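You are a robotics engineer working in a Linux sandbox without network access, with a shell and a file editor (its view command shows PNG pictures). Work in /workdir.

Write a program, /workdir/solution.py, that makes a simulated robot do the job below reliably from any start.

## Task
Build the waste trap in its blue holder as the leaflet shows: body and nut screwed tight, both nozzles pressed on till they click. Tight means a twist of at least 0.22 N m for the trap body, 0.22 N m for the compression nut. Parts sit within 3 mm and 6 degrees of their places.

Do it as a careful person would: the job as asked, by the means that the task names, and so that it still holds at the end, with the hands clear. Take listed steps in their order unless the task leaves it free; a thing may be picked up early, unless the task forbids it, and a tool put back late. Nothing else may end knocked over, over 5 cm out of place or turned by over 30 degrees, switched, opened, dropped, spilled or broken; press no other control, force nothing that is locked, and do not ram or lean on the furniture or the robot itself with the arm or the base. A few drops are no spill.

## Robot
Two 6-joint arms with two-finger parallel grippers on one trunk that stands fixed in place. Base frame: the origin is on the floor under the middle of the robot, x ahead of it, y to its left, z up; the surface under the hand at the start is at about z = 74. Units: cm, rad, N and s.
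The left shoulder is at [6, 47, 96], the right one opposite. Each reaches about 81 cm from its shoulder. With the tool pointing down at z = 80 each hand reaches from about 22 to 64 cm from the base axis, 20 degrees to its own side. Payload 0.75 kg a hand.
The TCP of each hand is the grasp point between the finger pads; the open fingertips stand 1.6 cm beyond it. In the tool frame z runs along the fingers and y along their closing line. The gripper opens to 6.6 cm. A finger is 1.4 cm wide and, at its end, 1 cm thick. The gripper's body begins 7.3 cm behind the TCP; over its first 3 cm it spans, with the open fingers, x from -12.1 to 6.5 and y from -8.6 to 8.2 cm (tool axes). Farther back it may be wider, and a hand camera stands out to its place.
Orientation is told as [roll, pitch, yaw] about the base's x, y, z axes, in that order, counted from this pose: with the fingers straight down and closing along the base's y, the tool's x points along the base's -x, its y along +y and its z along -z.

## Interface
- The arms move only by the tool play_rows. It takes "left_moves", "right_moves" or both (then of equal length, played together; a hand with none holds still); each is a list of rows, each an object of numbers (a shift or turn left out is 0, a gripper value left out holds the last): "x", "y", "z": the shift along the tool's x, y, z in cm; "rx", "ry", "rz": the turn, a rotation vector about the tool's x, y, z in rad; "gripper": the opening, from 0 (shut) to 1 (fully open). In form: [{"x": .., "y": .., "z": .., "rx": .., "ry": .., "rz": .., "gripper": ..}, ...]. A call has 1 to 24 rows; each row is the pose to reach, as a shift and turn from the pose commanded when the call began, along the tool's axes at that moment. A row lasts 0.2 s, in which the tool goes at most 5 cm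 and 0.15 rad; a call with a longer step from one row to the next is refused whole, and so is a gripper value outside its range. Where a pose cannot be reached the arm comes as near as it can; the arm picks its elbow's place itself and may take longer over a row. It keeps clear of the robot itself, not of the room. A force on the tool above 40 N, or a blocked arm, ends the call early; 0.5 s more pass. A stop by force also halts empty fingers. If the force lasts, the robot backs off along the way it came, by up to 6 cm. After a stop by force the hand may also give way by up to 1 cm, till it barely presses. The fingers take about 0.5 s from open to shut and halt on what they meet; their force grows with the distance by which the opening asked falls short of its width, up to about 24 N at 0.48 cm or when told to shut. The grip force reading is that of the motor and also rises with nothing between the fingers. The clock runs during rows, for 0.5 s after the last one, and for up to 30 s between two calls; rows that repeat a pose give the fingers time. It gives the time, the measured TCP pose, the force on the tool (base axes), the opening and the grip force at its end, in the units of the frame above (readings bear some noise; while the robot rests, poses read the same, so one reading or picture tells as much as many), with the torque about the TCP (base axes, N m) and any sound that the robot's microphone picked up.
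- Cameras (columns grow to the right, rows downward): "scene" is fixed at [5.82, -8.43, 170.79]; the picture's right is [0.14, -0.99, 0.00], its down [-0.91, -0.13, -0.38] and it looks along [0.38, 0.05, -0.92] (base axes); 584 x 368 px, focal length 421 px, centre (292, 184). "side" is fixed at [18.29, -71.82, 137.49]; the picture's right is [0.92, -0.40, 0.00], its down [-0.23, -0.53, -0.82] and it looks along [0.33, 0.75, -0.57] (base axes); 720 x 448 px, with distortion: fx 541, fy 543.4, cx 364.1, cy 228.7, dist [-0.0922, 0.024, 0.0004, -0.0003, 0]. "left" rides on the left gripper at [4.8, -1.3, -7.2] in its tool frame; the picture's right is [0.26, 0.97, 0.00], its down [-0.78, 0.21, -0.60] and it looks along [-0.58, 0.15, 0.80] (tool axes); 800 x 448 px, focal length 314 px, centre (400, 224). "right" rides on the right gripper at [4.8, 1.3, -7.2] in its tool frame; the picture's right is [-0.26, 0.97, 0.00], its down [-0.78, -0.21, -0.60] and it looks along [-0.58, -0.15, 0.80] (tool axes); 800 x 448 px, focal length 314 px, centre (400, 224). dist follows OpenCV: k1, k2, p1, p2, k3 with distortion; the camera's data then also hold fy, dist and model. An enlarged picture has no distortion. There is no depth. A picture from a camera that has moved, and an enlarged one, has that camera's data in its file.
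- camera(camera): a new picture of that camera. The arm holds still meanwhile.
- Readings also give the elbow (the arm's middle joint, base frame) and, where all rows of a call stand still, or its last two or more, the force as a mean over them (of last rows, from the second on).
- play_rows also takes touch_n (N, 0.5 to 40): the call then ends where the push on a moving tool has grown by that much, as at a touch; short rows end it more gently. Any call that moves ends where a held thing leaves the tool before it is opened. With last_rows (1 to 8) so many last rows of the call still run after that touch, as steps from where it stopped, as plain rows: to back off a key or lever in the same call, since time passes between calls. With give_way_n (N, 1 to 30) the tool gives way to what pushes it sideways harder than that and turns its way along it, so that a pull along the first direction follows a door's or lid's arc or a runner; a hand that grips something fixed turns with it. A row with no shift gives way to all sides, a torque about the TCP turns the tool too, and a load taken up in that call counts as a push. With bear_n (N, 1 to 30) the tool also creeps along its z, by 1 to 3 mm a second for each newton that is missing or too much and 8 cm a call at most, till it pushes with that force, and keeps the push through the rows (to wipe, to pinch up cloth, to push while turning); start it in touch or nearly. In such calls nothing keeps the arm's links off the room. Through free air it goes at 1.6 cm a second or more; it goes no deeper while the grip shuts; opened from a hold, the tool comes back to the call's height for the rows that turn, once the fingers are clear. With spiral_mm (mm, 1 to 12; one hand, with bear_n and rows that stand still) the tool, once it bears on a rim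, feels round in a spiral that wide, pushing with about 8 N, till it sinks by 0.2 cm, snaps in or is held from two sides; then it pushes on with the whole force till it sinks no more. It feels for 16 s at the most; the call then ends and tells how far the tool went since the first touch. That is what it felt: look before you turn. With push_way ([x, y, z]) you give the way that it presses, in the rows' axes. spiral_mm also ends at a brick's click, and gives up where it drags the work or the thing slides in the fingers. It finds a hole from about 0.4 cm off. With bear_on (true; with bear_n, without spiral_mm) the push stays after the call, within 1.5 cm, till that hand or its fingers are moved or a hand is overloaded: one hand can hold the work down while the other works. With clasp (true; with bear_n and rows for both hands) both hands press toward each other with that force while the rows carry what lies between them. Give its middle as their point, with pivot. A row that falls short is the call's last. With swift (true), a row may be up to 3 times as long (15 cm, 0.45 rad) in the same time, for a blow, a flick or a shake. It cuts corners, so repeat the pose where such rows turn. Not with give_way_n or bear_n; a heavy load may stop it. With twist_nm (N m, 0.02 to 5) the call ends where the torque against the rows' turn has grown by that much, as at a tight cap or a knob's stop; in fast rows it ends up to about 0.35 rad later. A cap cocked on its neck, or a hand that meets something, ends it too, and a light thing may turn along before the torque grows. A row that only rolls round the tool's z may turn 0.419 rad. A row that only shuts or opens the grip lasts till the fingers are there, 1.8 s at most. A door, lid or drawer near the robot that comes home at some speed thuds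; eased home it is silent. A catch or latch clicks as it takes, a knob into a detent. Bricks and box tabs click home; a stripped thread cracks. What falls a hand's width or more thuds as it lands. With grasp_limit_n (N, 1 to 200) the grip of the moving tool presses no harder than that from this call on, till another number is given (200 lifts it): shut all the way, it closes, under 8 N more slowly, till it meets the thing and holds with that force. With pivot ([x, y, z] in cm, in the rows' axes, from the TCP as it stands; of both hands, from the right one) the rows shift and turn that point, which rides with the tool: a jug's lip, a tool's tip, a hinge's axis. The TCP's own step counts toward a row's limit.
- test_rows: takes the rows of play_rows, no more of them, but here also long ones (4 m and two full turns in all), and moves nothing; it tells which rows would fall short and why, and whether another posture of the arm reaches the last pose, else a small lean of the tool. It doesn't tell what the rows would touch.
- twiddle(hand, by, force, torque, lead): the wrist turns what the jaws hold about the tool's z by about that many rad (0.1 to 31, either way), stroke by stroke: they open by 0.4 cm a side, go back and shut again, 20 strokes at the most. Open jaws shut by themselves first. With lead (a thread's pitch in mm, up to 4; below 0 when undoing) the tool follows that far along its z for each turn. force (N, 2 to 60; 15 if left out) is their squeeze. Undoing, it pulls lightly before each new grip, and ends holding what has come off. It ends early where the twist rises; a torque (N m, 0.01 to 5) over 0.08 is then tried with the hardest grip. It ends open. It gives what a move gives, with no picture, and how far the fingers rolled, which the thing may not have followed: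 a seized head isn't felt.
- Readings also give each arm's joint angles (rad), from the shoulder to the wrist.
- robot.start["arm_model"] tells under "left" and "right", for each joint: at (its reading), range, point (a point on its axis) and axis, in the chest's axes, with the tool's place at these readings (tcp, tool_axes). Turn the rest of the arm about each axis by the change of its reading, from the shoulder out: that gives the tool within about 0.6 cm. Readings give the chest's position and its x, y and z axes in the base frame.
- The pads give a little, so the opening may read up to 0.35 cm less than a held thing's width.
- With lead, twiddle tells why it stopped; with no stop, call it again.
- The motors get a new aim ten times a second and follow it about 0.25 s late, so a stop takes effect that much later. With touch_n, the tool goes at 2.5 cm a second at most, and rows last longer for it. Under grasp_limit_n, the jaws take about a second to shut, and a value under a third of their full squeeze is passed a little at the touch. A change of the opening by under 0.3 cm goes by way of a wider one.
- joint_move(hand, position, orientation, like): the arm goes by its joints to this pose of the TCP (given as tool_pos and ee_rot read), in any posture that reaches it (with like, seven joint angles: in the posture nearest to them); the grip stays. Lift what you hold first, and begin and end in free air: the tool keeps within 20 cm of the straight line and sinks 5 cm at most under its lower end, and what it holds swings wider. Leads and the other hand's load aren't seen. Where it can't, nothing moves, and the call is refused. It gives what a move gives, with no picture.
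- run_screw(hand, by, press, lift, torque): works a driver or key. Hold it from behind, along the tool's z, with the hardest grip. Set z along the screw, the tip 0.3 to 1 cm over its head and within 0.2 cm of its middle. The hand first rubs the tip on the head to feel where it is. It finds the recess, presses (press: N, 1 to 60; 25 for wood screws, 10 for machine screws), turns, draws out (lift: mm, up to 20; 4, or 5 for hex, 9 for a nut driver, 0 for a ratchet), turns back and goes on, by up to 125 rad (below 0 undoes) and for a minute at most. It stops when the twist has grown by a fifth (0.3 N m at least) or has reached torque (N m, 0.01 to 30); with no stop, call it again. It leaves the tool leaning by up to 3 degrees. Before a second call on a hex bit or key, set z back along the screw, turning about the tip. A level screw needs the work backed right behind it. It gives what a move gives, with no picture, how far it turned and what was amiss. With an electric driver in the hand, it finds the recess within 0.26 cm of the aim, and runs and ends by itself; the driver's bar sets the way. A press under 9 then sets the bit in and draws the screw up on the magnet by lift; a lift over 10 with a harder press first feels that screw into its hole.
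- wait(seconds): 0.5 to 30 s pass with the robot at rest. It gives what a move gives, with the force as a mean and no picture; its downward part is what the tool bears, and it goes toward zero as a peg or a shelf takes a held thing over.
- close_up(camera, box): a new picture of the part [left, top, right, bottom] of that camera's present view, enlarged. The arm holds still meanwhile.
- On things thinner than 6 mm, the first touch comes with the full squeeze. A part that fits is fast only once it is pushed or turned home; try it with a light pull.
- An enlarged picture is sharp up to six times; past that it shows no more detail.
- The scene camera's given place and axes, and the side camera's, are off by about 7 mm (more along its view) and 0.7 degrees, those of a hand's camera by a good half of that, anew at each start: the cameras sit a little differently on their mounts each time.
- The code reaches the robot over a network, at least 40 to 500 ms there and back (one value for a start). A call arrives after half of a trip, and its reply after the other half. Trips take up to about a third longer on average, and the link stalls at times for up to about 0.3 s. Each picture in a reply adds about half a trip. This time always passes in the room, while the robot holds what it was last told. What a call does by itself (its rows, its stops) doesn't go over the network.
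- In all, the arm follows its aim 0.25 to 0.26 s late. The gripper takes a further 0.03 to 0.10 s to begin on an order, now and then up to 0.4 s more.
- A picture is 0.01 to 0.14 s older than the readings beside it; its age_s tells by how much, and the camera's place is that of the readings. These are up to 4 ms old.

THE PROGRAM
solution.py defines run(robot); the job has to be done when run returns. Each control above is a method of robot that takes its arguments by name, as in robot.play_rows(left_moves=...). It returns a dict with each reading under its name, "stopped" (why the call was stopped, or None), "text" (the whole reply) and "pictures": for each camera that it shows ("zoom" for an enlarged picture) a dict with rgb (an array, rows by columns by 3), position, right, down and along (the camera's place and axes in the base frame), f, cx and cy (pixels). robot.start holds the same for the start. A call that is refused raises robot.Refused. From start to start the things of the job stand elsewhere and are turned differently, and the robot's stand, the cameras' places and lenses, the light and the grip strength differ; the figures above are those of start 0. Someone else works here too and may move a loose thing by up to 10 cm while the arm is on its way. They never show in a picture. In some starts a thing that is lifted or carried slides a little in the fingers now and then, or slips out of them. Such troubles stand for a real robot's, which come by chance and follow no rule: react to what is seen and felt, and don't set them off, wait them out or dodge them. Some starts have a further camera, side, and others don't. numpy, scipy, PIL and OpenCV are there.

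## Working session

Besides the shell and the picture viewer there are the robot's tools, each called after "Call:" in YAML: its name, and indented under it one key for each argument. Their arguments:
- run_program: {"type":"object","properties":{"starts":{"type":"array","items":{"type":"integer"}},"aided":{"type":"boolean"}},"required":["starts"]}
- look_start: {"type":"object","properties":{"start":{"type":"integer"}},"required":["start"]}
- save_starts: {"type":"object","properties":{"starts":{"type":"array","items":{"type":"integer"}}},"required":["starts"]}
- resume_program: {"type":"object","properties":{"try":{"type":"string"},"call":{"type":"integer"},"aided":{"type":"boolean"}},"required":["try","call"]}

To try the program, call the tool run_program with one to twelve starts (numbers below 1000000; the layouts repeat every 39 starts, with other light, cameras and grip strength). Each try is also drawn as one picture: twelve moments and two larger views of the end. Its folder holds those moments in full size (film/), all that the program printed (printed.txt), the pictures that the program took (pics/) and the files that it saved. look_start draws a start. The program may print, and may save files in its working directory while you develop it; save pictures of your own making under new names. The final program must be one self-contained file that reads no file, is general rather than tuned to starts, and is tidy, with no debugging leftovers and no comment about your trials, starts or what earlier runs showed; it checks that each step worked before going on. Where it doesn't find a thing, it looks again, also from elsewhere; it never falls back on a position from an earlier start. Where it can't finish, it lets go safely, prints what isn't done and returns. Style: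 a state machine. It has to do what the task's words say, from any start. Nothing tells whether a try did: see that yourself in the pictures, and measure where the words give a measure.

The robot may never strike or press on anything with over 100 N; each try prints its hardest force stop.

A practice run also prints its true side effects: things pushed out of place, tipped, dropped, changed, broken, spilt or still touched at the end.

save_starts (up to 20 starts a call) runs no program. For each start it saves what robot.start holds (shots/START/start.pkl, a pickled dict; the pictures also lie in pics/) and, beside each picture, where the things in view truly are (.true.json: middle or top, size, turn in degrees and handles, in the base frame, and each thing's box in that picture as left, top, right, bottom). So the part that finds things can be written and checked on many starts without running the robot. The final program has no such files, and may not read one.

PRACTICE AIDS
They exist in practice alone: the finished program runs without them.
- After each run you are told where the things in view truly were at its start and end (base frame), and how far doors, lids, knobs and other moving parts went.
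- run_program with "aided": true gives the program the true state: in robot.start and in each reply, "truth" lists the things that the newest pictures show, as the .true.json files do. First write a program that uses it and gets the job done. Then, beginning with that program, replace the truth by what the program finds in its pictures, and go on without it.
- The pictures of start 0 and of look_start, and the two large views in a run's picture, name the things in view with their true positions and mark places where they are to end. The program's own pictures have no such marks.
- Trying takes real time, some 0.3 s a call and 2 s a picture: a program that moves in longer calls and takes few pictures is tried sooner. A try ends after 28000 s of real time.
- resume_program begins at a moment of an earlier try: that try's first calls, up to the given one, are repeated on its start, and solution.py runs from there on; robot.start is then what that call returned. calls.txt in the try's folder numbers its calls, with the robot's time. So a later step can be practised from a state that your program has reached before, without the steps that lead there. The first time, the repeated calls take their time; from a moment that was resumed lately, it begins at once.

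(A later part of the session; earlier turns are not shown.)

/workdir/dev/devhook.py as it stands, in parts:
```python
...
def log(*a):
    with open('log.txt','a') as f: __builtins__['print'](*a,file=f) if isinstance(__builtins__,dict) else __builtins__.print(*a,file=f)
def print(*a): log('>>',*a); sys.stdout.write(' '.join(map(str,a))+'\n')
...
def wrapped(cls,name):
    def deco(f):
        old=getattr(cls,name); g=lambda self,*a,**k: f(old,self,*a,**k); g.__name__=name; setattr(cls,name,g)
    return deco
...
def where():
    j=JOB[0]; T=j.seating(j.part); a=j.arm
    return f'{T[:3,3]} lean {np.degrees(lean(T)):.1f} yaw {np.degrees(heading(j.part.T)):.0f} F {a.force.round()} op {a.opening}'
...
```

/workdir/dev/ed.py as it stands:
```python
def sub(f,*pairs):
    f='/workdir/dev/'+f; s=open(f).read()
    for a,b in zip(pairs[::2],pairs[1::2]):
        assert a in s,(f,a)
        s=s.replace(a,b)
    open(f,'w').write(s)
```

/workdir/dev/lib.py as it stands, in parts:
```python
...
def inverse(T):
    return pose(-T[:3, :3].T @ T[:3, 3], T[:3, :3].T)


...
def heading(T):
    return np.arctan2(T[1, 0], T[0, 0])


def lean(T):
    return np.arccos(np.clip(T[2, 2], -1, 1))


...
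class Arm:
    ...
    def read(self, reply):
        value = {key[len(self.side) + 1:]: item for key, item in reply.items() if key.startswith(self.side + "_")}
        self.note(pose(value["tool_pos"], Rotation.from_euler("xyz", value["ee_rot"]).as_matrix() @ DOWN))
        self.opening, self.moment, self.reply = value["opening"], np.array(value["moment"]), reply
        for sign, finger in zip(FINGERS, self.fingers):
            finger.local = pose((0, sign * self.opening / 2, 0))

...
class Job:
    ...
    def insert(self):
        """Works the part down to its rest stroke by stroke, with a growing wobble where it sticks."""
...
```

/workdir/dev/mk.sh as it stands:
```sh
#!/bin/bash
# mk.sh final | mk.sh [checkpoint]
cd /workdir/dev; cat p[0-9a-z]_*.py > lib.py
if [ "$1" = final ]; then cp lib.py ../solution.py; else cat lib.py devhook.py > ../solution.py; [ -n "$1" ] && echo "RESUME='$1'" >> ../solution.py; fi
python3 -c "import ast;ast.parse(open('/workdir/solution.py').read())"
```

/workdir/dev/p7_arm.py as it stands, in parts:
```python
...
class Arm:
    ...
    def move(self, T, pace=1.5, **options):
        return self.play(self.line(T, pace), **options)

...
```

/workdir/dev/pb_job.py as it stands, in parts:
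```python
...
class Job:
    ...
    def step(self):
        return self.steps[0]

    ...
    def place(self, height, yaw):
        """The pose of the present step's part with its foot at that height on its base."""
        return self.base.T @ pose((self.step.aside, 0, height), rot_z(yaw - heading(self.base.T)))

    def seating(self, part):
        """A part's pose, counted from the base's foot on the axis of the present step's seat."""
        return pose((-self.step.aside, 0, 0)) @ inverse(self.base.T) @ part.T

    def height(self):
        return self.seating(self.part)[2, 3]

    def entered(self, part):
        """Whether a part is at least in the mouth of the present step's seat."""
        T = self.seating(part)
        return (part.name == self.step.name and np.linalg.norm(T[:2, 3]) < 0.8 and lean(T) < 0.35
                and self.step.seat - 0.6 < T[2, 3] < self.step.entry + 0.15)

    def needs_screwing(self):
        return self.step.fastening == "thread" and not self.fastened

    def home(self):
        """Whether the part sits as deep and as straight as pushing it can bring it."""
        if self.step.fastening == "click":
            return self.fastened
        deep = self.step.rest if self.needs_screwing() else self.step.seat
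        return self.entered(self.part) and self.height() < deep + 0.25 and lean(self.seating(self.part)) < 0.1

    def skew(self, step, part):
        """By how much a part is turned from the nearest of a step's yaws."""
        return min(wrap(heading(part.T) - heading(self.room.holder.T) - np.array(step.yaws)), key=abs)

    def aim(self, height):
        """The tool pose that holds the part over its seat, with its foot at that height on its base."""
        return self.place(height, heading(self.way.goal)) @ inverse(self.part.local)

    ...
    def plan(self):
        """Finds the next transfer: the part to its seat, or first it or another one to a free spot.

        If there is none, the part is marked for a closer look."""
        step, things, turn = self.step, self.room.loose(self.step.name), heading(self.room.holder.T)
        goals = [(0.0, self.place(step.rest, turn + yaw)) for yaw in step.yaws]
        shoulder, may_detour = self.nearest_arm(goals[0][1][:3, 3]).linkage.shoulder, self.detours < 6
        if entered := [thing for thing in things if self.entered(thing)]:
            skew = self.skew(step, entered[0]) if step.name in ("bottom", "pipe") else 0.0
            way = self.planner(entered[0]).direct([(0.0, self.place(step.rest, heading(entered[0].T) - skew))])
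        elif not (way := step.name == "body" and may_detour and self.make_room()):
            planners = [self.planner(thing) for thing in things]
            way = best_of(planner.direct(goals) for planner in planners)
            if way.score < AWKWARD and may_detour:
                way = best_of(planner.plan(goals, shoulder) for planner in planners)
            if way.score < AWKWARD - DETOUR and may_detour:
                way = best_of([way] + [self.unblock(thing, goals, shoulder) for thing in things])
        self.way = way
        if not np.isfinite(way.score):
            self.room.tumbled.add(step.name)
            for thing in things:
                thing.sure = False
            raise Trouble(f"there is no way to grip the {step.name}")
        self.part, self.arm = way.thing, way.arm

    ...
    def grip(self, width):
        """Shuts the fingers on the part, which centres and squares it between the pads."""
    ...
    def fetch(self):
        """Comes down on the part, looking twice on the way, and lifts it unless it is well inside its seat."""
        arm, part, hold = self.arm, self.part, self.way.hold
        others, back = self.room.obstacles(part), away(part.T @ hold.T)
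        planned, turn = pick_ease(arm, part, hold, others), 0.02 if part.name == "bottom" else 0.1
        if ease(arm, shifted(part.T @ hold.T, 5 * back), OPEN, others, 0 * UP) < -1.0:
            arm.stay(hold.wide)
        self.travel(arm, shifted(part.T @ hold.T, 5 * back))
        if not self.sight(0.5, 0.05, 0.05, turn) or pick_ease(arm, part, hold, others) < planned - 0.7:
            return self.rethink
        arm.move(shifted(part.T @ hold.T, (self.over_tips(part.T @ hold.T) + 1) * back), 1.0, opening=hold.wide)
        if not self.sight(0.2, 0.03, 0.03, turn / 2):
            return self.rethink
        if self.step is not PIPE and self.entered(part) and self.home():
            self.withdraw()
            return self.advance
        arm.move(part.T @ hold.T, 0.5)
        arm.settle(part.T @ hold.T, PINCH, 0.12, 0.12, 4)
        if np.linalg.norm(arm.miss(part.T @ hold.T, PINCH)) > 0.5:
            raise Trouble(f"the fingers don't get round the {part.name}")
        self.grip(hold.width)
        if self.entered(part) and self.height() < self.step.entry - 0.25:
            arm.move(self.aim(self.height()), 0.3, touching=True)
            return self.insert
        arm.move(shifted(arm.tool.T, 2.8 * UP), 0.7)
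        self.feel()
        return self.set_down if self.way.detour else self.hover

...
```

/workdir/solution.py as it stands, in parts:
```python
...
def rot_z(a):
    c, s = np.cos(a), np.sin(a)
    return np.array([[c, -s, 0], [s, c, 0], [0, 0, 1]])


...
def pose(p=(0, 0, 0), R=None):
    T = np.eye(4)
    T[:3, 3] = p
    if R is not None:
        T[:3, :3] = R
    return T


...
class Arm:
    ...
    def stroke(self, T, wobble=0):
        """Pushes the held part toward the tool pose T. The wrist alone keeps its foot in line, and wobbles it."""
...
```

```bash
cd /workdir; sed -n 140,289p dev/p2_fit.py; sed -n 80,200p dev/devhook.py
```

```text
        depth, normal, paint, index = (a.reshape(3, len(along), *a.shape[1:]) for a in
                                       cast([(t.solid, t.T) for t in room], eye, view.rays(sides)))
        own = np.linalg.norm(carry(T, self.points) - eye, axis=1)
        depth = np.minimum(depth, 1e4)
        mine = index[1:] == room.index(thing)
        shows = (depth[0] > own - 0.15) & mine.any(axis=0) & (mine | (depth[1:] > own - 0.3)).all(axis=0)
        step = ((paint[1] != paint[2]) | (np.abs(depth[1] - depth[2]) > 0.4 + 6 * own / view.f)
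                | ((normal[1] * normal[2]).sum(axis=1) < 0.6))
        good = shows & step
        self.kept, self.points, self.pixels = self.kept[good], self.points[good], self.pixels[good]
        flip = (~mine[0] | (mine[1] & (depth[2] < depth[1])))[good, None]
        self.across = np.where(flip, -self.across[good], self.across[good])
        self.inside, self.outside = np.where(flip, paint[:0:-1, good].T, paint[1:, good].T).T

    def __len__(self):
        return len(self.kept)

    def search(self, reach):
        """Finds the likeliest edges within reach pixels across each point."""
        steps = np.arange(-reach - 3, reach + 3.01, 0.5)
        line = self.pixels[:, None] + steps[:, None] * self.across[:, None]
        along = self.across[:, None, ::-1] * [1, -1]
        colour = sum(lookup(self.view.rgb, line + s * along) for s in (-1.2, 0, 1.2)) / 3
        change = colour[:, 2:] - colour[:, :-2]
        grey = change.mean(axis=2, keepdims=True)
        strength = np.sqrt(grey[..., 0] ** 2 + 3 * ((change - grey) ** 2).sum(axis=2))
        left, middle, right = strength[:, 4:-6], strength[:, 5:-5], strength[:, 6:-4]
        peak = (middle > left) & (middle >= right)
        offset = steps[6:-6] + 0.25 * (left - right) / np.minimum(left - 2 * middle + right, -1e-6) * peak
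        strongest = strength.max(axis=1, keepdims=True).clip(1e-3)
        score = peak * middle ** 2 / (middle ** 2 + 4.0 ** 2) * (middle / strongest) ** 0.5
        shade = shades(colour)
        for paint in set(self.inside):
            rows = self.inside == paint
            inner, outer, hollow = (likeness(shade[rows, k:k - 12], paint, shadow)
                                    for k, shadow in ((1, 0.8 * (paint == GREY)), (11, 0.0), (11, 1.5)))
            apart = (self.outside[rows] != paint)[:, None]
            score[rows] *= (0.05 + 0.95 * inner) * np.where(apart, 1 - 0.7 * outer, 0.05 + 0.65 * hollow)
        score *= self.view.holds(line[:, 6:-6], 1)
        best = np.argsort(-score, axis=1)[:, :4]
        self.offsets, self.scores = np.take_along_axis(offset, best, 1), np.take_along_axis(score, best, 1)

    def misfit(self, tolerance):
        """Each point's distance from its best edge, and the weight that it deserves."""
        moved = ((self.view.project(carry(self.thing.T, self.points)) - self.pixels) * self.across).sum(axis=1)
        miss = moved[:, None] - self.offsets
        weight = self.scores / (1 + (miss / tolerance) ** 2) ** 2
        best = np.arange(len(miss)), weight.argmax(axis=1)
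        return miss[best], weight[best]

    def local(self):
        return carry(inverse(self.view.camera.T) @ self.thing.T, self.points)

    def pull(self):
        """How each point's pixel moves across its edge as the point moves before the camera."""
        local = self.local()
        slant = (self.across * local[:, :2]).sum(axis=1) / local[:, 2]
        return np.column_stack([self.across, -slant]) * (self.view.f / local[:, 2:])

    def motions(self):
        """For each loose frame, how its six freedoms move each point before the camera."""
        local, found = self.local(), {}
        for end, sign in ((self.thing, 1), (self.view.camera, -1)):
            for frame in loose_frames([end]):
                T = inverse(self.view.camera.T) @ frame.T
                axes = np.broadcast_to(T[:3, :3].T, (len(local), 3, 3))
                motion = np.concatenate([axes, np.cross(axes, (local - T[:3, 3])[:, None])], axis=1)
                found[frame] = found.get(frame, 0) + sign * motion
        return found

    def slopes(self):
        pull = self.pull()
        return {frame: np.einsum("nij,nj->ni", motion, pull) for frame, motion in self.motions().items()}


def loose_frames(ends):
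    return list(dict.fromkeys(frame for end in ends for frame in end.chain() if frame.spread is not None))


def adjust(outlines, frames, tolerance, noise=1.5):
    """One Gauss-Newton step of the frames toward the edges found and toward their beliefs."""
    place = {frame: slice(6 * i, 6 * i + 6) for i, frame in enumerate(frames)}
    H, g = np.zeros((6 * len(frames),) * 2), np.zeros(6 * len(frames))
    for frame, at in place.items():
        H[at, at] = np.linalg.inv(frame.spread)
        g[at] = H[at, at] @ frame.drift()
    for outline in outlines:
        miss, weight = outline.misfit(tolerance)
        weight = weight / max(noise, tolerance) ** 2
        slopes = {frame: slope for frame, slope in outline.slopes().items() if frame in place}
        for frame, slope in slopes.items():
            g[place[frame]] += slope.T @ (weight * miss)
            for other, other_slope in slopes.items():
                H[place[frame], place[other]] += slope.T @ (weight[:, None] * other_slope)
    covariance = np.linalg.inv(H)
    for frame, at in place.items():
        frame.local, frame.fitted_spread = frame.local @ untwist(-covariance[at] @ g), covariance[at, at]


def fit(views, things, room, reaches=(10, 5, 3), frames=None):
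    """Moves the loose frames until the things' edges lie on those in the views."""
    if frames is None:
        frames = loose_frames([view.camera for view in views] + list(things))
    for reach in reaches:
        outlines = [o for view in views for thing in things if len(o := Outline(view, thing, room))]
        for outline in outlines:
            outline.search(reach)
        for share in (0.7, 0.5, 0.35, 0.25):
            adjust(outlines, frames, max(share * reach, 0.8))


def align(view, things, room, frame, seed=0, blurs=(12, 8, 5, 3, 2), tries=400):
    """Searches one frame's whole spread for the pose that puts the things' outlines on their paints."""
    dice, centre, scatter = np.random.default_rng(seed), np.zeros(6), frame.spread
    for blur in blurs:
        steps = dice.multivariate_normal(centre, scatter, tries, method="eigh")
        steps[0], score = centre, np.zeros(tries)
        for thing in things:
            outline = Outline(view, thing, room, 9.0)
            if not len(outline) or not (rim := outline.inside != outline.outside).any():
                continue
            local = outline.local()[rim] + np.einsum("ki,nij->knj", steps, outline.motions()[frame][rim])
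            pixels = view.centre + view.f * local[..., :2] / np.maximum(local[..., 2:], 0.5)
            for paint in set(outline.inside[rim]):
                rows = outline.inside[rim] == paint
                aside, image = (1 + 0.7 * blur) * outline.across[rim][rows], view.map(paint, blur)
                step = lookup(image, pixels[:, rows] - aside) - lookup(image, pixels[:, rows] + aside)
                score += step.sum(axis=(1, 2)) / np.sqrt(rim.sum() + 10)
        drift = frame.drift() + steps
        best = steps[np.argsort(0.02 * (drift @ np.linalg.inv(frame.spread) * drift).sum(axis=1) - score)[:tries // 16]]
        frame.local = frame.local @ untwist(best[:5].mean(axis=0))
        scatter = 1.5 * np.cov(best.T) + 0.1 * scatter


def guesses(view, things, room, frame, count=3, reach=24, tries=3000):
    """A few different poses within one frame's spread that bring the things' outlines onto edges."""
    steps = np.random.default_rng(0).multivariate_normal(np.zeros(6), frame.spread, tries, method="eigh")
    score, moves = np.zeros(tries), [np.zeros((tries, 1))]
    for outline in (o for thing in things if len(o := Outline(view, thing, room))):
        outline.search(reach)
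        moves.append(steps @ outline.slopes()[frame].T)
        miss = moves[-1][..., None] - outline.offsets
        score += (outline.scores / (1 + (miss / 3) ** 2) ** 2).max(axis=2).sum(axis=1)
    moves, found = np.hstack(moves), []
    for _ in range(count):
        found.append(frame.local @ untwist(steps[best := score.argmax()]))
        score[np.sqrt(np.mean((moves - moves[best]) ** 2, axis=1)) < 3] = -1
    return found


@wrapped(Wrench,'tighten')
def _(old,self):
    q=self.arm.q[5]; r=old(self); log(f'  tighten {r} by {abs(self.arm.q[5]-q):.3f} M {self.arm.torque:.2f}',where()); return r
def state(name):
    @wrapped(Job,name)
    def _(old,self):
        log(f'{name} [{self.robot.n}] t={self.robot.t:.0f}', self.step.name if self.steps else '')
        if name in('choose','screw') and self.setbacks==0: save(self,name)
        t0=time.process_time(); step=self.steps and self.step; r=old(self)
        if name=='choose' and r==self.fetch:
            w=self.way; log(f'  plan {w.arm.side} score {w.score:.2f} pitch {np.degrees(w.hold.pitch):.0f} detour {w.detour} from {w.thing.middle} lean {np.degrees(lean(w.thing.T)):.0f} {w.thing.name} to {w.goal[:3,3]} lean {np.degrees(lean(w.goal)):.0f} cpu {time.process_time()-t0:.1f}')
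        if name=='check':
            T=self.part.local; log(f'  seated {r==self.advance} {step.name} {T[:3,3]-[step.aside,0,0]} lean {np.degrees(lean(T)):.1f} yaw {np.degrees(heading(self.part.T)):.0f} (seat {step.seat})'); truth()
        if name in('hover','stuck'): log('  . after',where())
        return r
for _n in 'survey search choose fetch set_down hover insert stuck press release check screw recover finish'.split(): state(_n)
RIM={}
@wrapped(Job,'insert')
def _(old,self):
    if self.step.name not in RIM: return old(self)
    d,turn=RIM.pop(self.step.name); a=DICE[0].uniform(0,6.28); off=d*np.array([np.cos(a),np.sin(a),0])
    for h in (0.5,0.1,-0.15):
        self.arm.move(shifted(self.place(self.step.entry+h,heading(self.way.goal)+turn)@inverse(self.part.local),off),0.3,touching=True)
    log('>> RIM',self.step.name,where()); return self.release
@wrapped(Job,'feel')
def _(old,self,with_seat=False):
    old(self,with_seat)
    if with_seat: log(f'  . felt {self.height()-self.step.entry:+.2f}',self.seating(self.part)[:2,3])
DROP=[]; STOP=None; ARMED=[False]; DICE=[None]
@wrapped(Job,'travel')
def _(old,self,arm,T=None):
    ARMED[0]=bool(arm.held and arm.held.name in DROP and T is not None)
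    try: old(self,arm,T)
    finally: ARMED[0]=False
@wrapped(Arm,'command')
def _(old,self,commands,opening=None,**o):
    if not(ARMED[0] and self.held): return old(self,commands,opening,**o)
    ARMED[0]=False; DROP.remove(self.held.name); k=min(int(DICE[0].uniform(.15,.75)*len(commands))+1,20); part=commands[:k+3]
    origin=inverse(self.linkage.tool(self.q+self.lead))
    rows=[dict(zip(("x","y","z","rx","ry","rz"),twist(origin@self.linkage.tool(q)).tolist())) for q in part]
    rows[k-1]['gripper']=min((self.held_width+1.2)/OPEN,1)
    self.read(self.robot.play_rows(**{self.side+'_moves':rows})); log('>> PROVOKED drop of',self.held.name,'at',(self.held.middle-JOB[0].room.holder.T[:3,3]).round(1))
    self.stay(0.0); self.opening=0; raise Trouble('provoked')
@wrapped(Job,'advance')
def _(old,self):
    r=old(self); return self.finish if STOP and not any(s.name==STOP for s in self.steps) else r
def truly(name):
    log('  ? truly',[(np.round(u['centre'],1).tolist(),u['tilt']) for u in JOB[0].robot.truth or () if NAME.get(u['name'])==name])
@wrapped(Room,'revise')
def _(old,self,view):
    old(self,view)
    if JOB[0].arm is not None and JOB[0].steps: truly(JOB[0].step.name)
@wrapped(Job,'sight')
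def _(old,self,*a):
    p=self.part; sure=p.sure; r=old(self,*a)
    if not r or (not sure and (p.name in self.room.tumbled or lean(p.T)>.6)):
        log('  ? sight',r,[(t.middle.round(1).tolist(),round(np.degrees(lean(t.T)))) for t in self.room.loose(p.name)]); truly(p.name)
    return r
@wrapped(Job,'plan')
def _(old,self):
    try: old(self)
    except Trouble:
        save(self,'noway'); log('  ? noway',[(t.middle.round(1).tolist(),t.T[:3,2].round(2).tolist(),t.sure) for t in self.room.loose(self.step.name)]); raise
@wrapped(Job,'let_go')
def _(old,self,*a):
    t=self.robot.t; old(self,*a); log(f'  . opened {self.arm.opening} of {min(self.arm.held_width+.8,OPEN):.2f} grip {self.arm.reply.get(self.arm.side+"_grip_force")} F {self.arm.force.round()} dt {self.robot.t-t:.1f}')
class Saver(pickle.Pickler):
    def persistent_id(s,o):
        if isinstance(o,type) and globals().get(o.__name__) is o and o.__module__==__name__: return ('g',o.__name__)
        if isinstance(o,Solid):
            for k,v in list(SHAPES.items())+list(FINGERS.items()):
                if v is o: return ('s',k)
        if isinstance(o,Step):
            for k,v in enumerate(STEPS):
                if v is o: return ('t',k)
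        if isinstance(o,View): return ('n',0)
class Loader(pickle.Unpickler):
    def persistent_load(s,p): return {'g':lambda k:globals()[k],'s':lambda k:{**SHAPES,**FINGERS}[k],'t':lambda k:STEPS[k],'n':lambda k:None}[p[0]](p[1])
def save(job,tag):
    for a in job.arms: a.reply={k:v for k,v in a.reply.items() if k!='pictures'}
    with open(f'ck_{job.robot.n:03d}_{tag}.pkl','wb') as f: Saver(f).dump(job)
def compare(job):
    for u in job.robot.truth or ():
        if u['name'] in NAME:
            ts=job.room.named(NAME[u['name']])
            if not ts: log('  MISSING',u['name'],u['centre']); continue
            t=min(ts,key=lambda t:np.linalg.norm(t.middle-u['centre'])); e=t.middle-u['centre']; dl=np.degrees(lean(t.T))-u['tilt']
            log('  '+('BAD' if np.linalg.norm(e)>1.0 or abs(dl)>20 else '.'),t.name,e.round(1),f'lean {np.degrees(lean(t.T)):.0f} true {u["tilt"]}')
def surveyed(robot):
    job=JOB[0]=Job(Proxy(robot)); job.robot.truth=None; seen={}
    old=job.room.calibrate
    def cal(view):
        views=old(view); [draw(v,job.room.in_sight(),f'cal{i}') for i,v in enumerate(views)]; return views
    job.room.calibrate=cal
    job.survey(); del job.room.calibrate; job.robot.truth=robot.camera(camera='scene').get('truth'); compare(job); log('missing',job.room.missing()); save(job,'choose')
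def run(robot):
    try:
        if RESUME=='survey': return surveyed(robot)
        if RESUME:
            job=Loader(open(RESUME,'rb')).load(); job.robot.robot=robot; job.robot.Refused=robot.Refused; first=RESUME.rsplit('_',1)[1][:-4]
        else: job,first=Job(Proxy(robot)),'survey'
        DICE[0]=np.random.default_rng(int(1e4*np.abs(job.robot.start['left_force']).sum()+1e3*np.abs(job.robot.start['pictures']['scene']['position']).sum()))
        if CHOICE: DROP.extend(DICE[0].choice(CHOICE[1],CHOICE[0],replace=False).tolist()); log('drops',DROP)
        JOB[0]=job; job.run(getattr(job,first))
    except Exception: log(traceback.format_exc())
RESUME=None; CHOICE=None
_parkings=parkings; INWARD=False
def parkings(arm,eye):
    p=_parkings(arm,eye); log('  parks',arm.side,[arm.true(q)[:3,3].round() for q in p])
    return sorted(p,key=lambda q:-abs(q[0])) if INWARD and eye[2]>150 else p
```

```bash
cd /workdir/dev; cat > /tmp/yaw.py <<'E'
import sys,json,glob; sys.path.insert(0,'/workdir/dev')
from lib import *
import lib
def load(n):
    f=glob.glob(f'/workdir/runs/052_start395/pics/{n:03d}_*.json')[0]; d=json.load(open(f)); d=d.get('camera',d) if isinstance(d.get('camera'),dict) else d
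    d['rgb']=cv2.imread(f[:-4]+'png')[:,:,::-1].astype(np.float32); return d
print(load(177).keys())
print(open('/workdir/dev/p4_shapes.py').read()[:200])
E
python3 /tmp/yaw.py; cat /workdir/runs/052_start395/pics/177_left.json; grep -n "class Thing" -A32 p5_find.py p4_shapes.py p2_fit.py | cut -c1-170; sed -n 128,165p /workdir/runs/052_start395/calls.txt | tr '\n' ';'; grep -n "def stroke" -A22 p7_arm.py
```

```text
dict_keys(['position', 'right', 'down', 'along', 'f', 'cx', 'cy', 'age_s', 'rgb'])
# ---------------------------------------------------------------- the things of the job, z = 0 at the foot

def turned(paint, *profile, at=None):
    return Lathe(profile, paint, at)


def holder_sha
{"position": [37.19, 5.38, 99.19], "right": [0.989, -0.144, 0.0351], "down": [-0.1394, -0.8234, 0.5501], "along": [-0.0503, -0.5489, -0.8343], "f": 314.5, "cx": 400.0, "cy": 224.0, "age_s": 0.13}p5_find.py:11:class Thing(Frame):
p5_find.py-12-    """One thing of the job: loose on the table, riding in a hand, or built in."""
p5_find.py-13-
p5_find.py-14-    def __init__(self, name, local, parent=None):
p5_find.py-15-        super().__init__(local, parent, SHAPES[name])
p5_find.py-16-        self.name, self.paint, self.built, self.sure = name, self.solid.pieces[0].paint, False, False
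p5_find.py-17-
p5_find.py-18-    @property
p5_find.py-19-    def middle(self):
p5_find.py-20-        return carry(self.T, self.solid.middle)
p5_find.py-21-
p5_find.py-22-    def loosen(self, frame, deviations):
p5_find.py-23-        """Sets how far a fit may shift and turn the thing, along and about the axes of that frame."""
p5_find.py-24-        carried = adjoint(inverse(self.T) @ frame) * deviations
p5_find.py-25-        carried[5] *= 1.0 if self.name in PERIOD else 0.02
p5_find.py-26-        self.believe(carried @ carried.T)
p5_find.py-27-
p5_find.py-28-    def doubt(self, across, height, tilt, turn):
p5_find.py-29-        """Loosens the thing about the point on which it rests."""
p5_find.py-30-        T = self.T
p5_find.py-31-        if lean(T) > 0.1:
p5_find.py-32-            height, tilt = max(height, min(across / 3, 0.3)), max(tilt, turn)
p5_find.py-33-        foot = np.r_[carry(T, self.solid.middle * UP)[:2], carry(T, self.solid.corners)[:, 2].min()]
p5_find.py-34-        self.loosen(pose(foot), [across, across, height, tilt, tilt, turn])
p5_find.py-35-
p5_find.py-36-    def surface(self, eye):
p5_find.py-37-        """Brings a leaning thing that a fit has sunk into the table back up, along the line of sight."""
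p5_find.py-38-        ray, sunk = self.middle - eye, TABLE - carry(self.T, self.solid.corners)[:, 2].min()
p5_find.py-39-        if lean(self.T) > 0.1 and sunk > 0:
p5_find.py-40-            self.local = shifted(self.local, ray * sunk / min(ray[2], -3.0))
p5_find.py-41-
p5_find.py-42-    def trust(self):
p5_find.py-43-        """Leaves a fit little freedom with a loose thing, less with a built one, and none with the rest."""
128 285.5 s play_rows;129 287.2 s play_rows;130 287.4 s camera;131 292.6 s play_rows;132 292.8 s camera;133 296.3 s play_rows;134 297.8 s play_rows;135 299.3 s play_rows;136 300.7 s play_rows;137 302.0 s play_rows;138 303.4 s play_rows;139 306.9 s play_rows;140 310.4 s play_rows;141 314.0 s play_rows;142 314.9 s play_rows;143 316.0 s play_rows;144 318.6 s play_rows;145 319.7 s play_rows;146 319.9 s camera;147 327.8 s play_rows;148 331.9 s play_rows;149 332.1 s camera;150 335.8 s play_rows;151 337.6 s play_rows;152 343.2 s play_rows;153 348.1 s play_rows;154 349.1 s play_rows;155 350.5 s play_rows;156 351.6 s play_rows;157 353.7 s play_rows;158 359.3 s play_rows;159 364.8 s play_rows;160 367.4 s play_rows;161 367.6 s camera;162 370.1 s play_rows;163 371.6 s play_rows;164 373.1 s play_rows;165 374.6 s play_rows;184:    def stroke(self, T, wobble=0):
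185-        """Pushes the held part toward the tool pose T. The wrist alone keeps its foot in line, and wobbles it."""
186-        foot, wrist = self.held.local[:3, 3], pose(-WRIST * UP)
187-        if (q := self.joints(T)) is None or np.abs(q - self.q).max() > 0.5:
188-            raise Trouble("the seat is out of reach")
189-        axis, path = unit(foot + WRIST * UP), [(self.q + q + self.trim) / 2, q + self.trim]
190-        turn = min(0.08 * wobble, 0.22, 0.04 / (np.linalg.norm(T[:2, :3] @ axis) + 0.01))
191-        for phase in np.arange(1, 12 if wobble else 0) * np.pi / 6:
192-            turned = T @ wrist @ pose(R=rot_exp(turn * np.sin(phase) * axis)) @ inverse(wrist)
193-            aside = 0.22 * (wobble - 1) * np.array([np.cos(phase), np.sin(phase)])
194-            path.append(q + self.trim + wrap(self.joints(turned) - q).clip(-0.5, 0.5) + self.wrist_turn(aside, foot))
195-        self.play(path + [q + self.trim], touching=True)
196-        self.trim = np.clip(self.trim + self.wrist_turn(-0.8 * self.miss(T, foot)[:2], foot), -0.04, 0.04)
197-
198-    def wrist_turn(self, shift, point):
199-        """The turn of the wrist that shifts a point of the tool sideways by that much."""
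200-        turns = np.eye(6)[3:5]
201-        slopes = np.column_stack([self.miss(self.true(self.q - 0.001 * turn), point)[:2] / 0.001 for turn in turns])
202-        return np.linalg.solve(slopes.T @ slopes + 4 * np.eye(2), slopes.T @ shift) @ turns
203-
204-
```

```bash
cd /workdir/dev; cat > /tmp/e.py <<'E'
import sys; sys.path.insert(0,'/workdir/dev')
from ed import sub
sub('pb_job.py','''        deep = self.step.rest if self.needs_screwing() else self.step.seat
        return self.entered(self.part) and self.height() < deep + 0.25 and lean(self.seating(self.part)) < 0.1
''','''        deep = self.step.rest if self.needs_screwing() else self.step.seat
        return (self.entered(self.part) and self.height() < deep + 0.25 and lean(self.seating(self.part)) < 0.1
                and not self.misturned(self.part))

    def misturned(self, part):
        """Whether the body is to be set on its thread anew, since its outlet would end up pointing askew."""
        return (part.name == "body" and not self.turned and self.setbacks < 5 and self.entered(part)
                and 0.06 < abs(self.skew(self.step, part)) < 0.5)
''')
sub('pb_job.py','''            skew = self.skew(step, entered[0]) if step.name in ("bottom", "pipe") else 0.0
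''','''            skew = self.skew(step, entered[0]) * (step.name in ("bottom", "pipe") or self.misturned(entered[0]))
''')
sub('pb_job.py','''        self.grip(hold.width)
        if self.entered(part) and self.height() < self.step.entry - 0.25:
''','''        self.grip(hold.width)
        if self.misturned(part):
            undone = max(-self.skew(self.step, part), 0.0) + 0.15
            arm.move(self.place(self.height() + 0.2, heading(part.T) + undone) @ inverse(part.local), 0.3, touching=True)
        elif self.entered(part) and self.height() < self.step.entry - 0.25:
''')
E
cat ed.py; python3 /tmp/e.py; grep -n "def move" -A22 p7_arm.py; grep -n "def play" -A28 p7_arm.py; grep -n "def command" -A28 p7_arm.py; grep -n "def direct" -A30 p9_plan.py
```

```text
def sub(f,*pairs):
    f='/workdir/dev/'+f; s=open(f).read()
    for a,b in zip(pairs[::2],pairs[1::2]):
        assert a in s,(f,a)
        s=s.replace(a,b)
    open(f,'w').write(s)
149:    def move(self, T, pace=1.5, **options):
150-        return self.play(self.line(T, pace), **options)
151-
152-    def sweep(self, *stops):
153-        """Goes through joint readings by the direct way of the joints, gently at both ends and slowly with a load."""
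154-        fine = np.vstack([self.q] + [np.linspace(a, b, int(np.abs(b - a).max() / 0.04) + 2)[1:]
155-                                     for a, b in zip((self.q, *stops), stops)])
156-        poses = [self.linkage.tool(q) for q in fine]
157-        steps = np.array([twist(inverse(a) @ b) for a, b in zip(poses, poses[1:])])
158-        pace = 1.9 if self.held else 3.8
159-        rows = np.maximum(np.linalg.norm(steps[:, :3], axis=1) / pace, np.linalg.norm(steps[:, 3:], axis=1) / 0.115)
160-        gone = np.cumsum(rows) - rows / 2
161-        times = np.r_[0, np.cumsum(rows / np.minimum(0.25 + 0.3 * np.minimum(gone, rows.sum() - gone), 1))]
162-        ticks = np.linspace(0, times[-1], int(times[-1]) + 2)[1:]
163-        return self.play(list(np.column_stack([np.interp(ticks, times, angles) for angles in fine.T])))
164-
165-    def miss(self, T, point):
166-        """How far a point of the tool is from where the pose T would put it."""
167-        return carry(self.tool.T, point) - carry(T, point)
168-
169-    def settle(self, T, point, across, height, tries):
170-        """Corrects small errors of a point of the tool, at last by the light wrist joints alone.
171-
87:    def play(self, path, opening=None, touching=False, **options):
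88-        """Follows joint readings row by row, with the command ahead of each joint by its dead band.
89-
90-        In free air the command then falls back, so that the joints rest. In touch it stays as a push."""
91-        last, lead, wanted, commands = self.q, self.lead, np.clip(self.lead, -DEAD_BAND, DEAD_BAND), []
92-        for q in path:
93-            moving = np.abs(q - last) > 0.0015
94-            wanted, last = np.where(moving, np.sign(q - last) * DEAD_BAND, wanted), np.where(moving, q, last)
95-            lead = wanted if len(path) < 4 else lead + np.clip(wanted - lead, -0.008, 0.008)
96-            commands.append(q + lead)
97-        if path and not touching:
98-            commands += [commands[-1], commands[-1], path[-1]]
99-        before, through = self.q, self.command(commands, opening, **options)
100-        if not touching:
101-            self.lead = np.where(np.abs(self.q - before) > 0.002, 0.6, 0.0) * self.lead
102-            if not through:
103-                raise Trouble(f"the {self.side} hand was stopped on its way")
104-        return through
105-
106-    def command(self, commands, opening=None, **options):
107-        """Sends joint commands as they are, and tells whether they all ran."""
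108-        for first in range(0, len(commands), 24):
109-            origin, part = inverse(self.linkage.tool(self.q + self.lead)), commands[first:first + 24]
110-            grip = {} if opening is None else {"gripper": min(opening / OPEN, 1.0)}
111-            rows = [dict(zip(("x", "y", "z", "rx", "ry", "rz"), twist(origin @ self.linkage.tool(q)).tolist()), **grip)
112-                    for q in part]
113-            self.send("play_rows", **{self.side + "_moves": rows}, **options)
114-            if self.reply["stopped"]:
115-                return False
106:    def command(self, commands, opening=None, **options):
107-        """Sends joint commands as they are, and tells whether they all ran."""
108-        for first in range(0, len(commands), 24):
109-            origin, part = inverse(self.linkage.tool(self.q + self.lead)), commands[first:first + 24]
110-            grip = {} if opening is None else {"gripper": min(opening / OPEN, 1.0)}
111-            rows = [dict(zip(("x", "y", "z", "rx", "ry", "rz"), twist(origin @ self.linkage.tool(q)).tolist()), **grip)
112-                    for q in part]
113-            self.send("play_rows", **{self.side + "_moves": rows}, **options)
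114-            if self.reply["stopped"]:
115-                return False
116-            self.lead = part[-1] - self.q
117-        return True
118-
119-    def send(self, control, **arguments):
120-        self.read(getattr(self.robot, control)(**arguments))
121-        self.lead = np.zeros(6)
122-        self.clicked = self.clicked or any(sound in self.reply["text"] for sound in ("click", "snap"))
123-        if self.held and self.opening < 0.5 * self.held_width:
124-            raise Trouble(f"the {self.held.name} has left the fingers")
125-
126-    @property
127-    def torque(self):
128-        """The torque of the last joint."""
129-        return abs(self.moment @ self.linkage.tool(self.q)[:3, 2])
130-
131-    def stay(self, opening=None, rows=1, **options):
132-        """Holds the command as it is, and moves only the fingers."""
133-        aim, row = self.q + self.lead, {"x": 0.0} if opening is None else {"gripper": min(opening / OPEN, 1.0)}
134-        self.send("play_rows", **{self.side + "_moves": [row] * rows}, **options)
230:    def direct(self, goals, detour=False):
231-        """The easiest transfer to one of the (cost, pose) goals. A fallen trap bottom must be stood up first."""
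232-        name, best, known = self.thing.name, Transfer(-np.inf), {}
233-        if name == "bottom" and lean(self.thing.T) > FALLEN and not detour:
234-            return best
235-        (costs, poses), rise = map(np.array, zip(*goals)), UP * (3.0 if detour else LIFT[name] + 0.5)
236-        for score, arm, hold in self.picks:
237-            scores, tools = score - costs - (0 if detour else hold.seat_cost), poses @ hold.T
238-            for k in np.flatnonzero((scores > max(best.score, HOPELESS)) & (np.abs(tools[:, 2, 1]) < 0.25)):
239-                if scores[k] > best.score:
240-                    if (key := (arm, (tools[k].round(2) + 0.0).tobytes())) not in known:
241-                        known[key] = ease(arm, tools[k], hold.loose, self.others, rise)
242-                    if (total := scores[k] + known[key]) <= max(best.score, HOPELESS):
243-                        continue
244-                    if detour and gap(Thing(name, poses[k]), self.others) < 1.0:
245-                        costs[k] = np.inf
246-                    else:
247-                        best = Transfer(total, self.thing, arm, hold, poses[k], detour)
248-        return best
249-
250-    def spots(self, shoulder, shunned, count):
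251-        """A few free (cost, point) places for the thing, handy for that shoulder and far from the shunned points."""
252-        grid, radius, spots = spread_points((-9, -24), (12, 25), 2.0) - TABLE * UP, self.thing.solid.radius, []
253-        points = carry(self.holder.T, grid[grid[:, 0] > radius - 12.5])
254-        crowding = sum(np.maximum(17 - np.linalg.norm((points - place)[:, :2], axis=1), 0) for place in shunned)
255-        crowding -= clearances(points + 0.5 * UP, np.full(len(points), radius + 4), self.others, 0.0) * 2
256-        stretch = np.maximum(np.abs(np.linalg.norm((points - shoulder)[:, :2], axis=1) - 44) - 6, 0)
257-        for cost, point in sorted(zip(0.12 * crowding + 0.04 * stretch, points), key=lambda spot: spot[0]):
258-            if len(spots) < count and all(np.linalg.norm(point - other) > 9 for _, other in spots):
259-                spots.append((cost, point))
260-        return spots
```

```bash
cd /workdir/dev; cat > /tmp/e.py <<'E'
import sys; sys.path.insert(0,'/workdir/dev')
from ed import sub
sub('pb_job.py','''            undone = max(-self.skew(self.step, part), 0.0) + 0.15
            arm.move(self.place(self.height() + 0.2, heading(part.T) + undone) @ inverse(part.local), 0.3, touching=True)
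''','''            unscrewed = heading(part.T) + max(-self.skew(self.step, part), 0.0) + 0.15
            arm.move(self.place(self.height() + 0.2, unscrewed) @ inverse(part.local), 0.3, touching=True)
''')
sub('devhook.py','''DROP=[]; STOP=None;''','''TWIST=[False]
@wrapped(Job,'hover')
def _(old,self):
    if TWIST[0] is True and self.step.name=='body':
        TWIST[0]=mode='ABCD'[DICE[0].integers(4)]; log('>> TWIST',mode)
        if mode in 'AB': self.way.goal=self.way.goal@pose(R=rot_z(-.18 if mode=='A' else .18))
    return old(self)
@wrapped(Job,'release')
def _(old,self):
    if TWIST[0] in ('C','D') and self.step.name=='body':
        if TWIST[0]=='C': self.arm.move(self.place(self.height()-.3,heading(self.part.T)-.2)@inverse(self.part.local),0.3,touching=True)
        else:
            for w in (1,2,3): self.arm.stroke(self.aim(self.height()-.5),w)
        TWIST[0]=False; log('>> twisted',where())
    return old(self)
DROP=[]; STOP=None;''')
E
python3 /tmp/e.py; awk 'length>120' p*_*.py; bash mk.sh; cat >> ../solution.py <<'E'
TWIST[0]=True; STOP='body'
E
```

```text
(no output)
```

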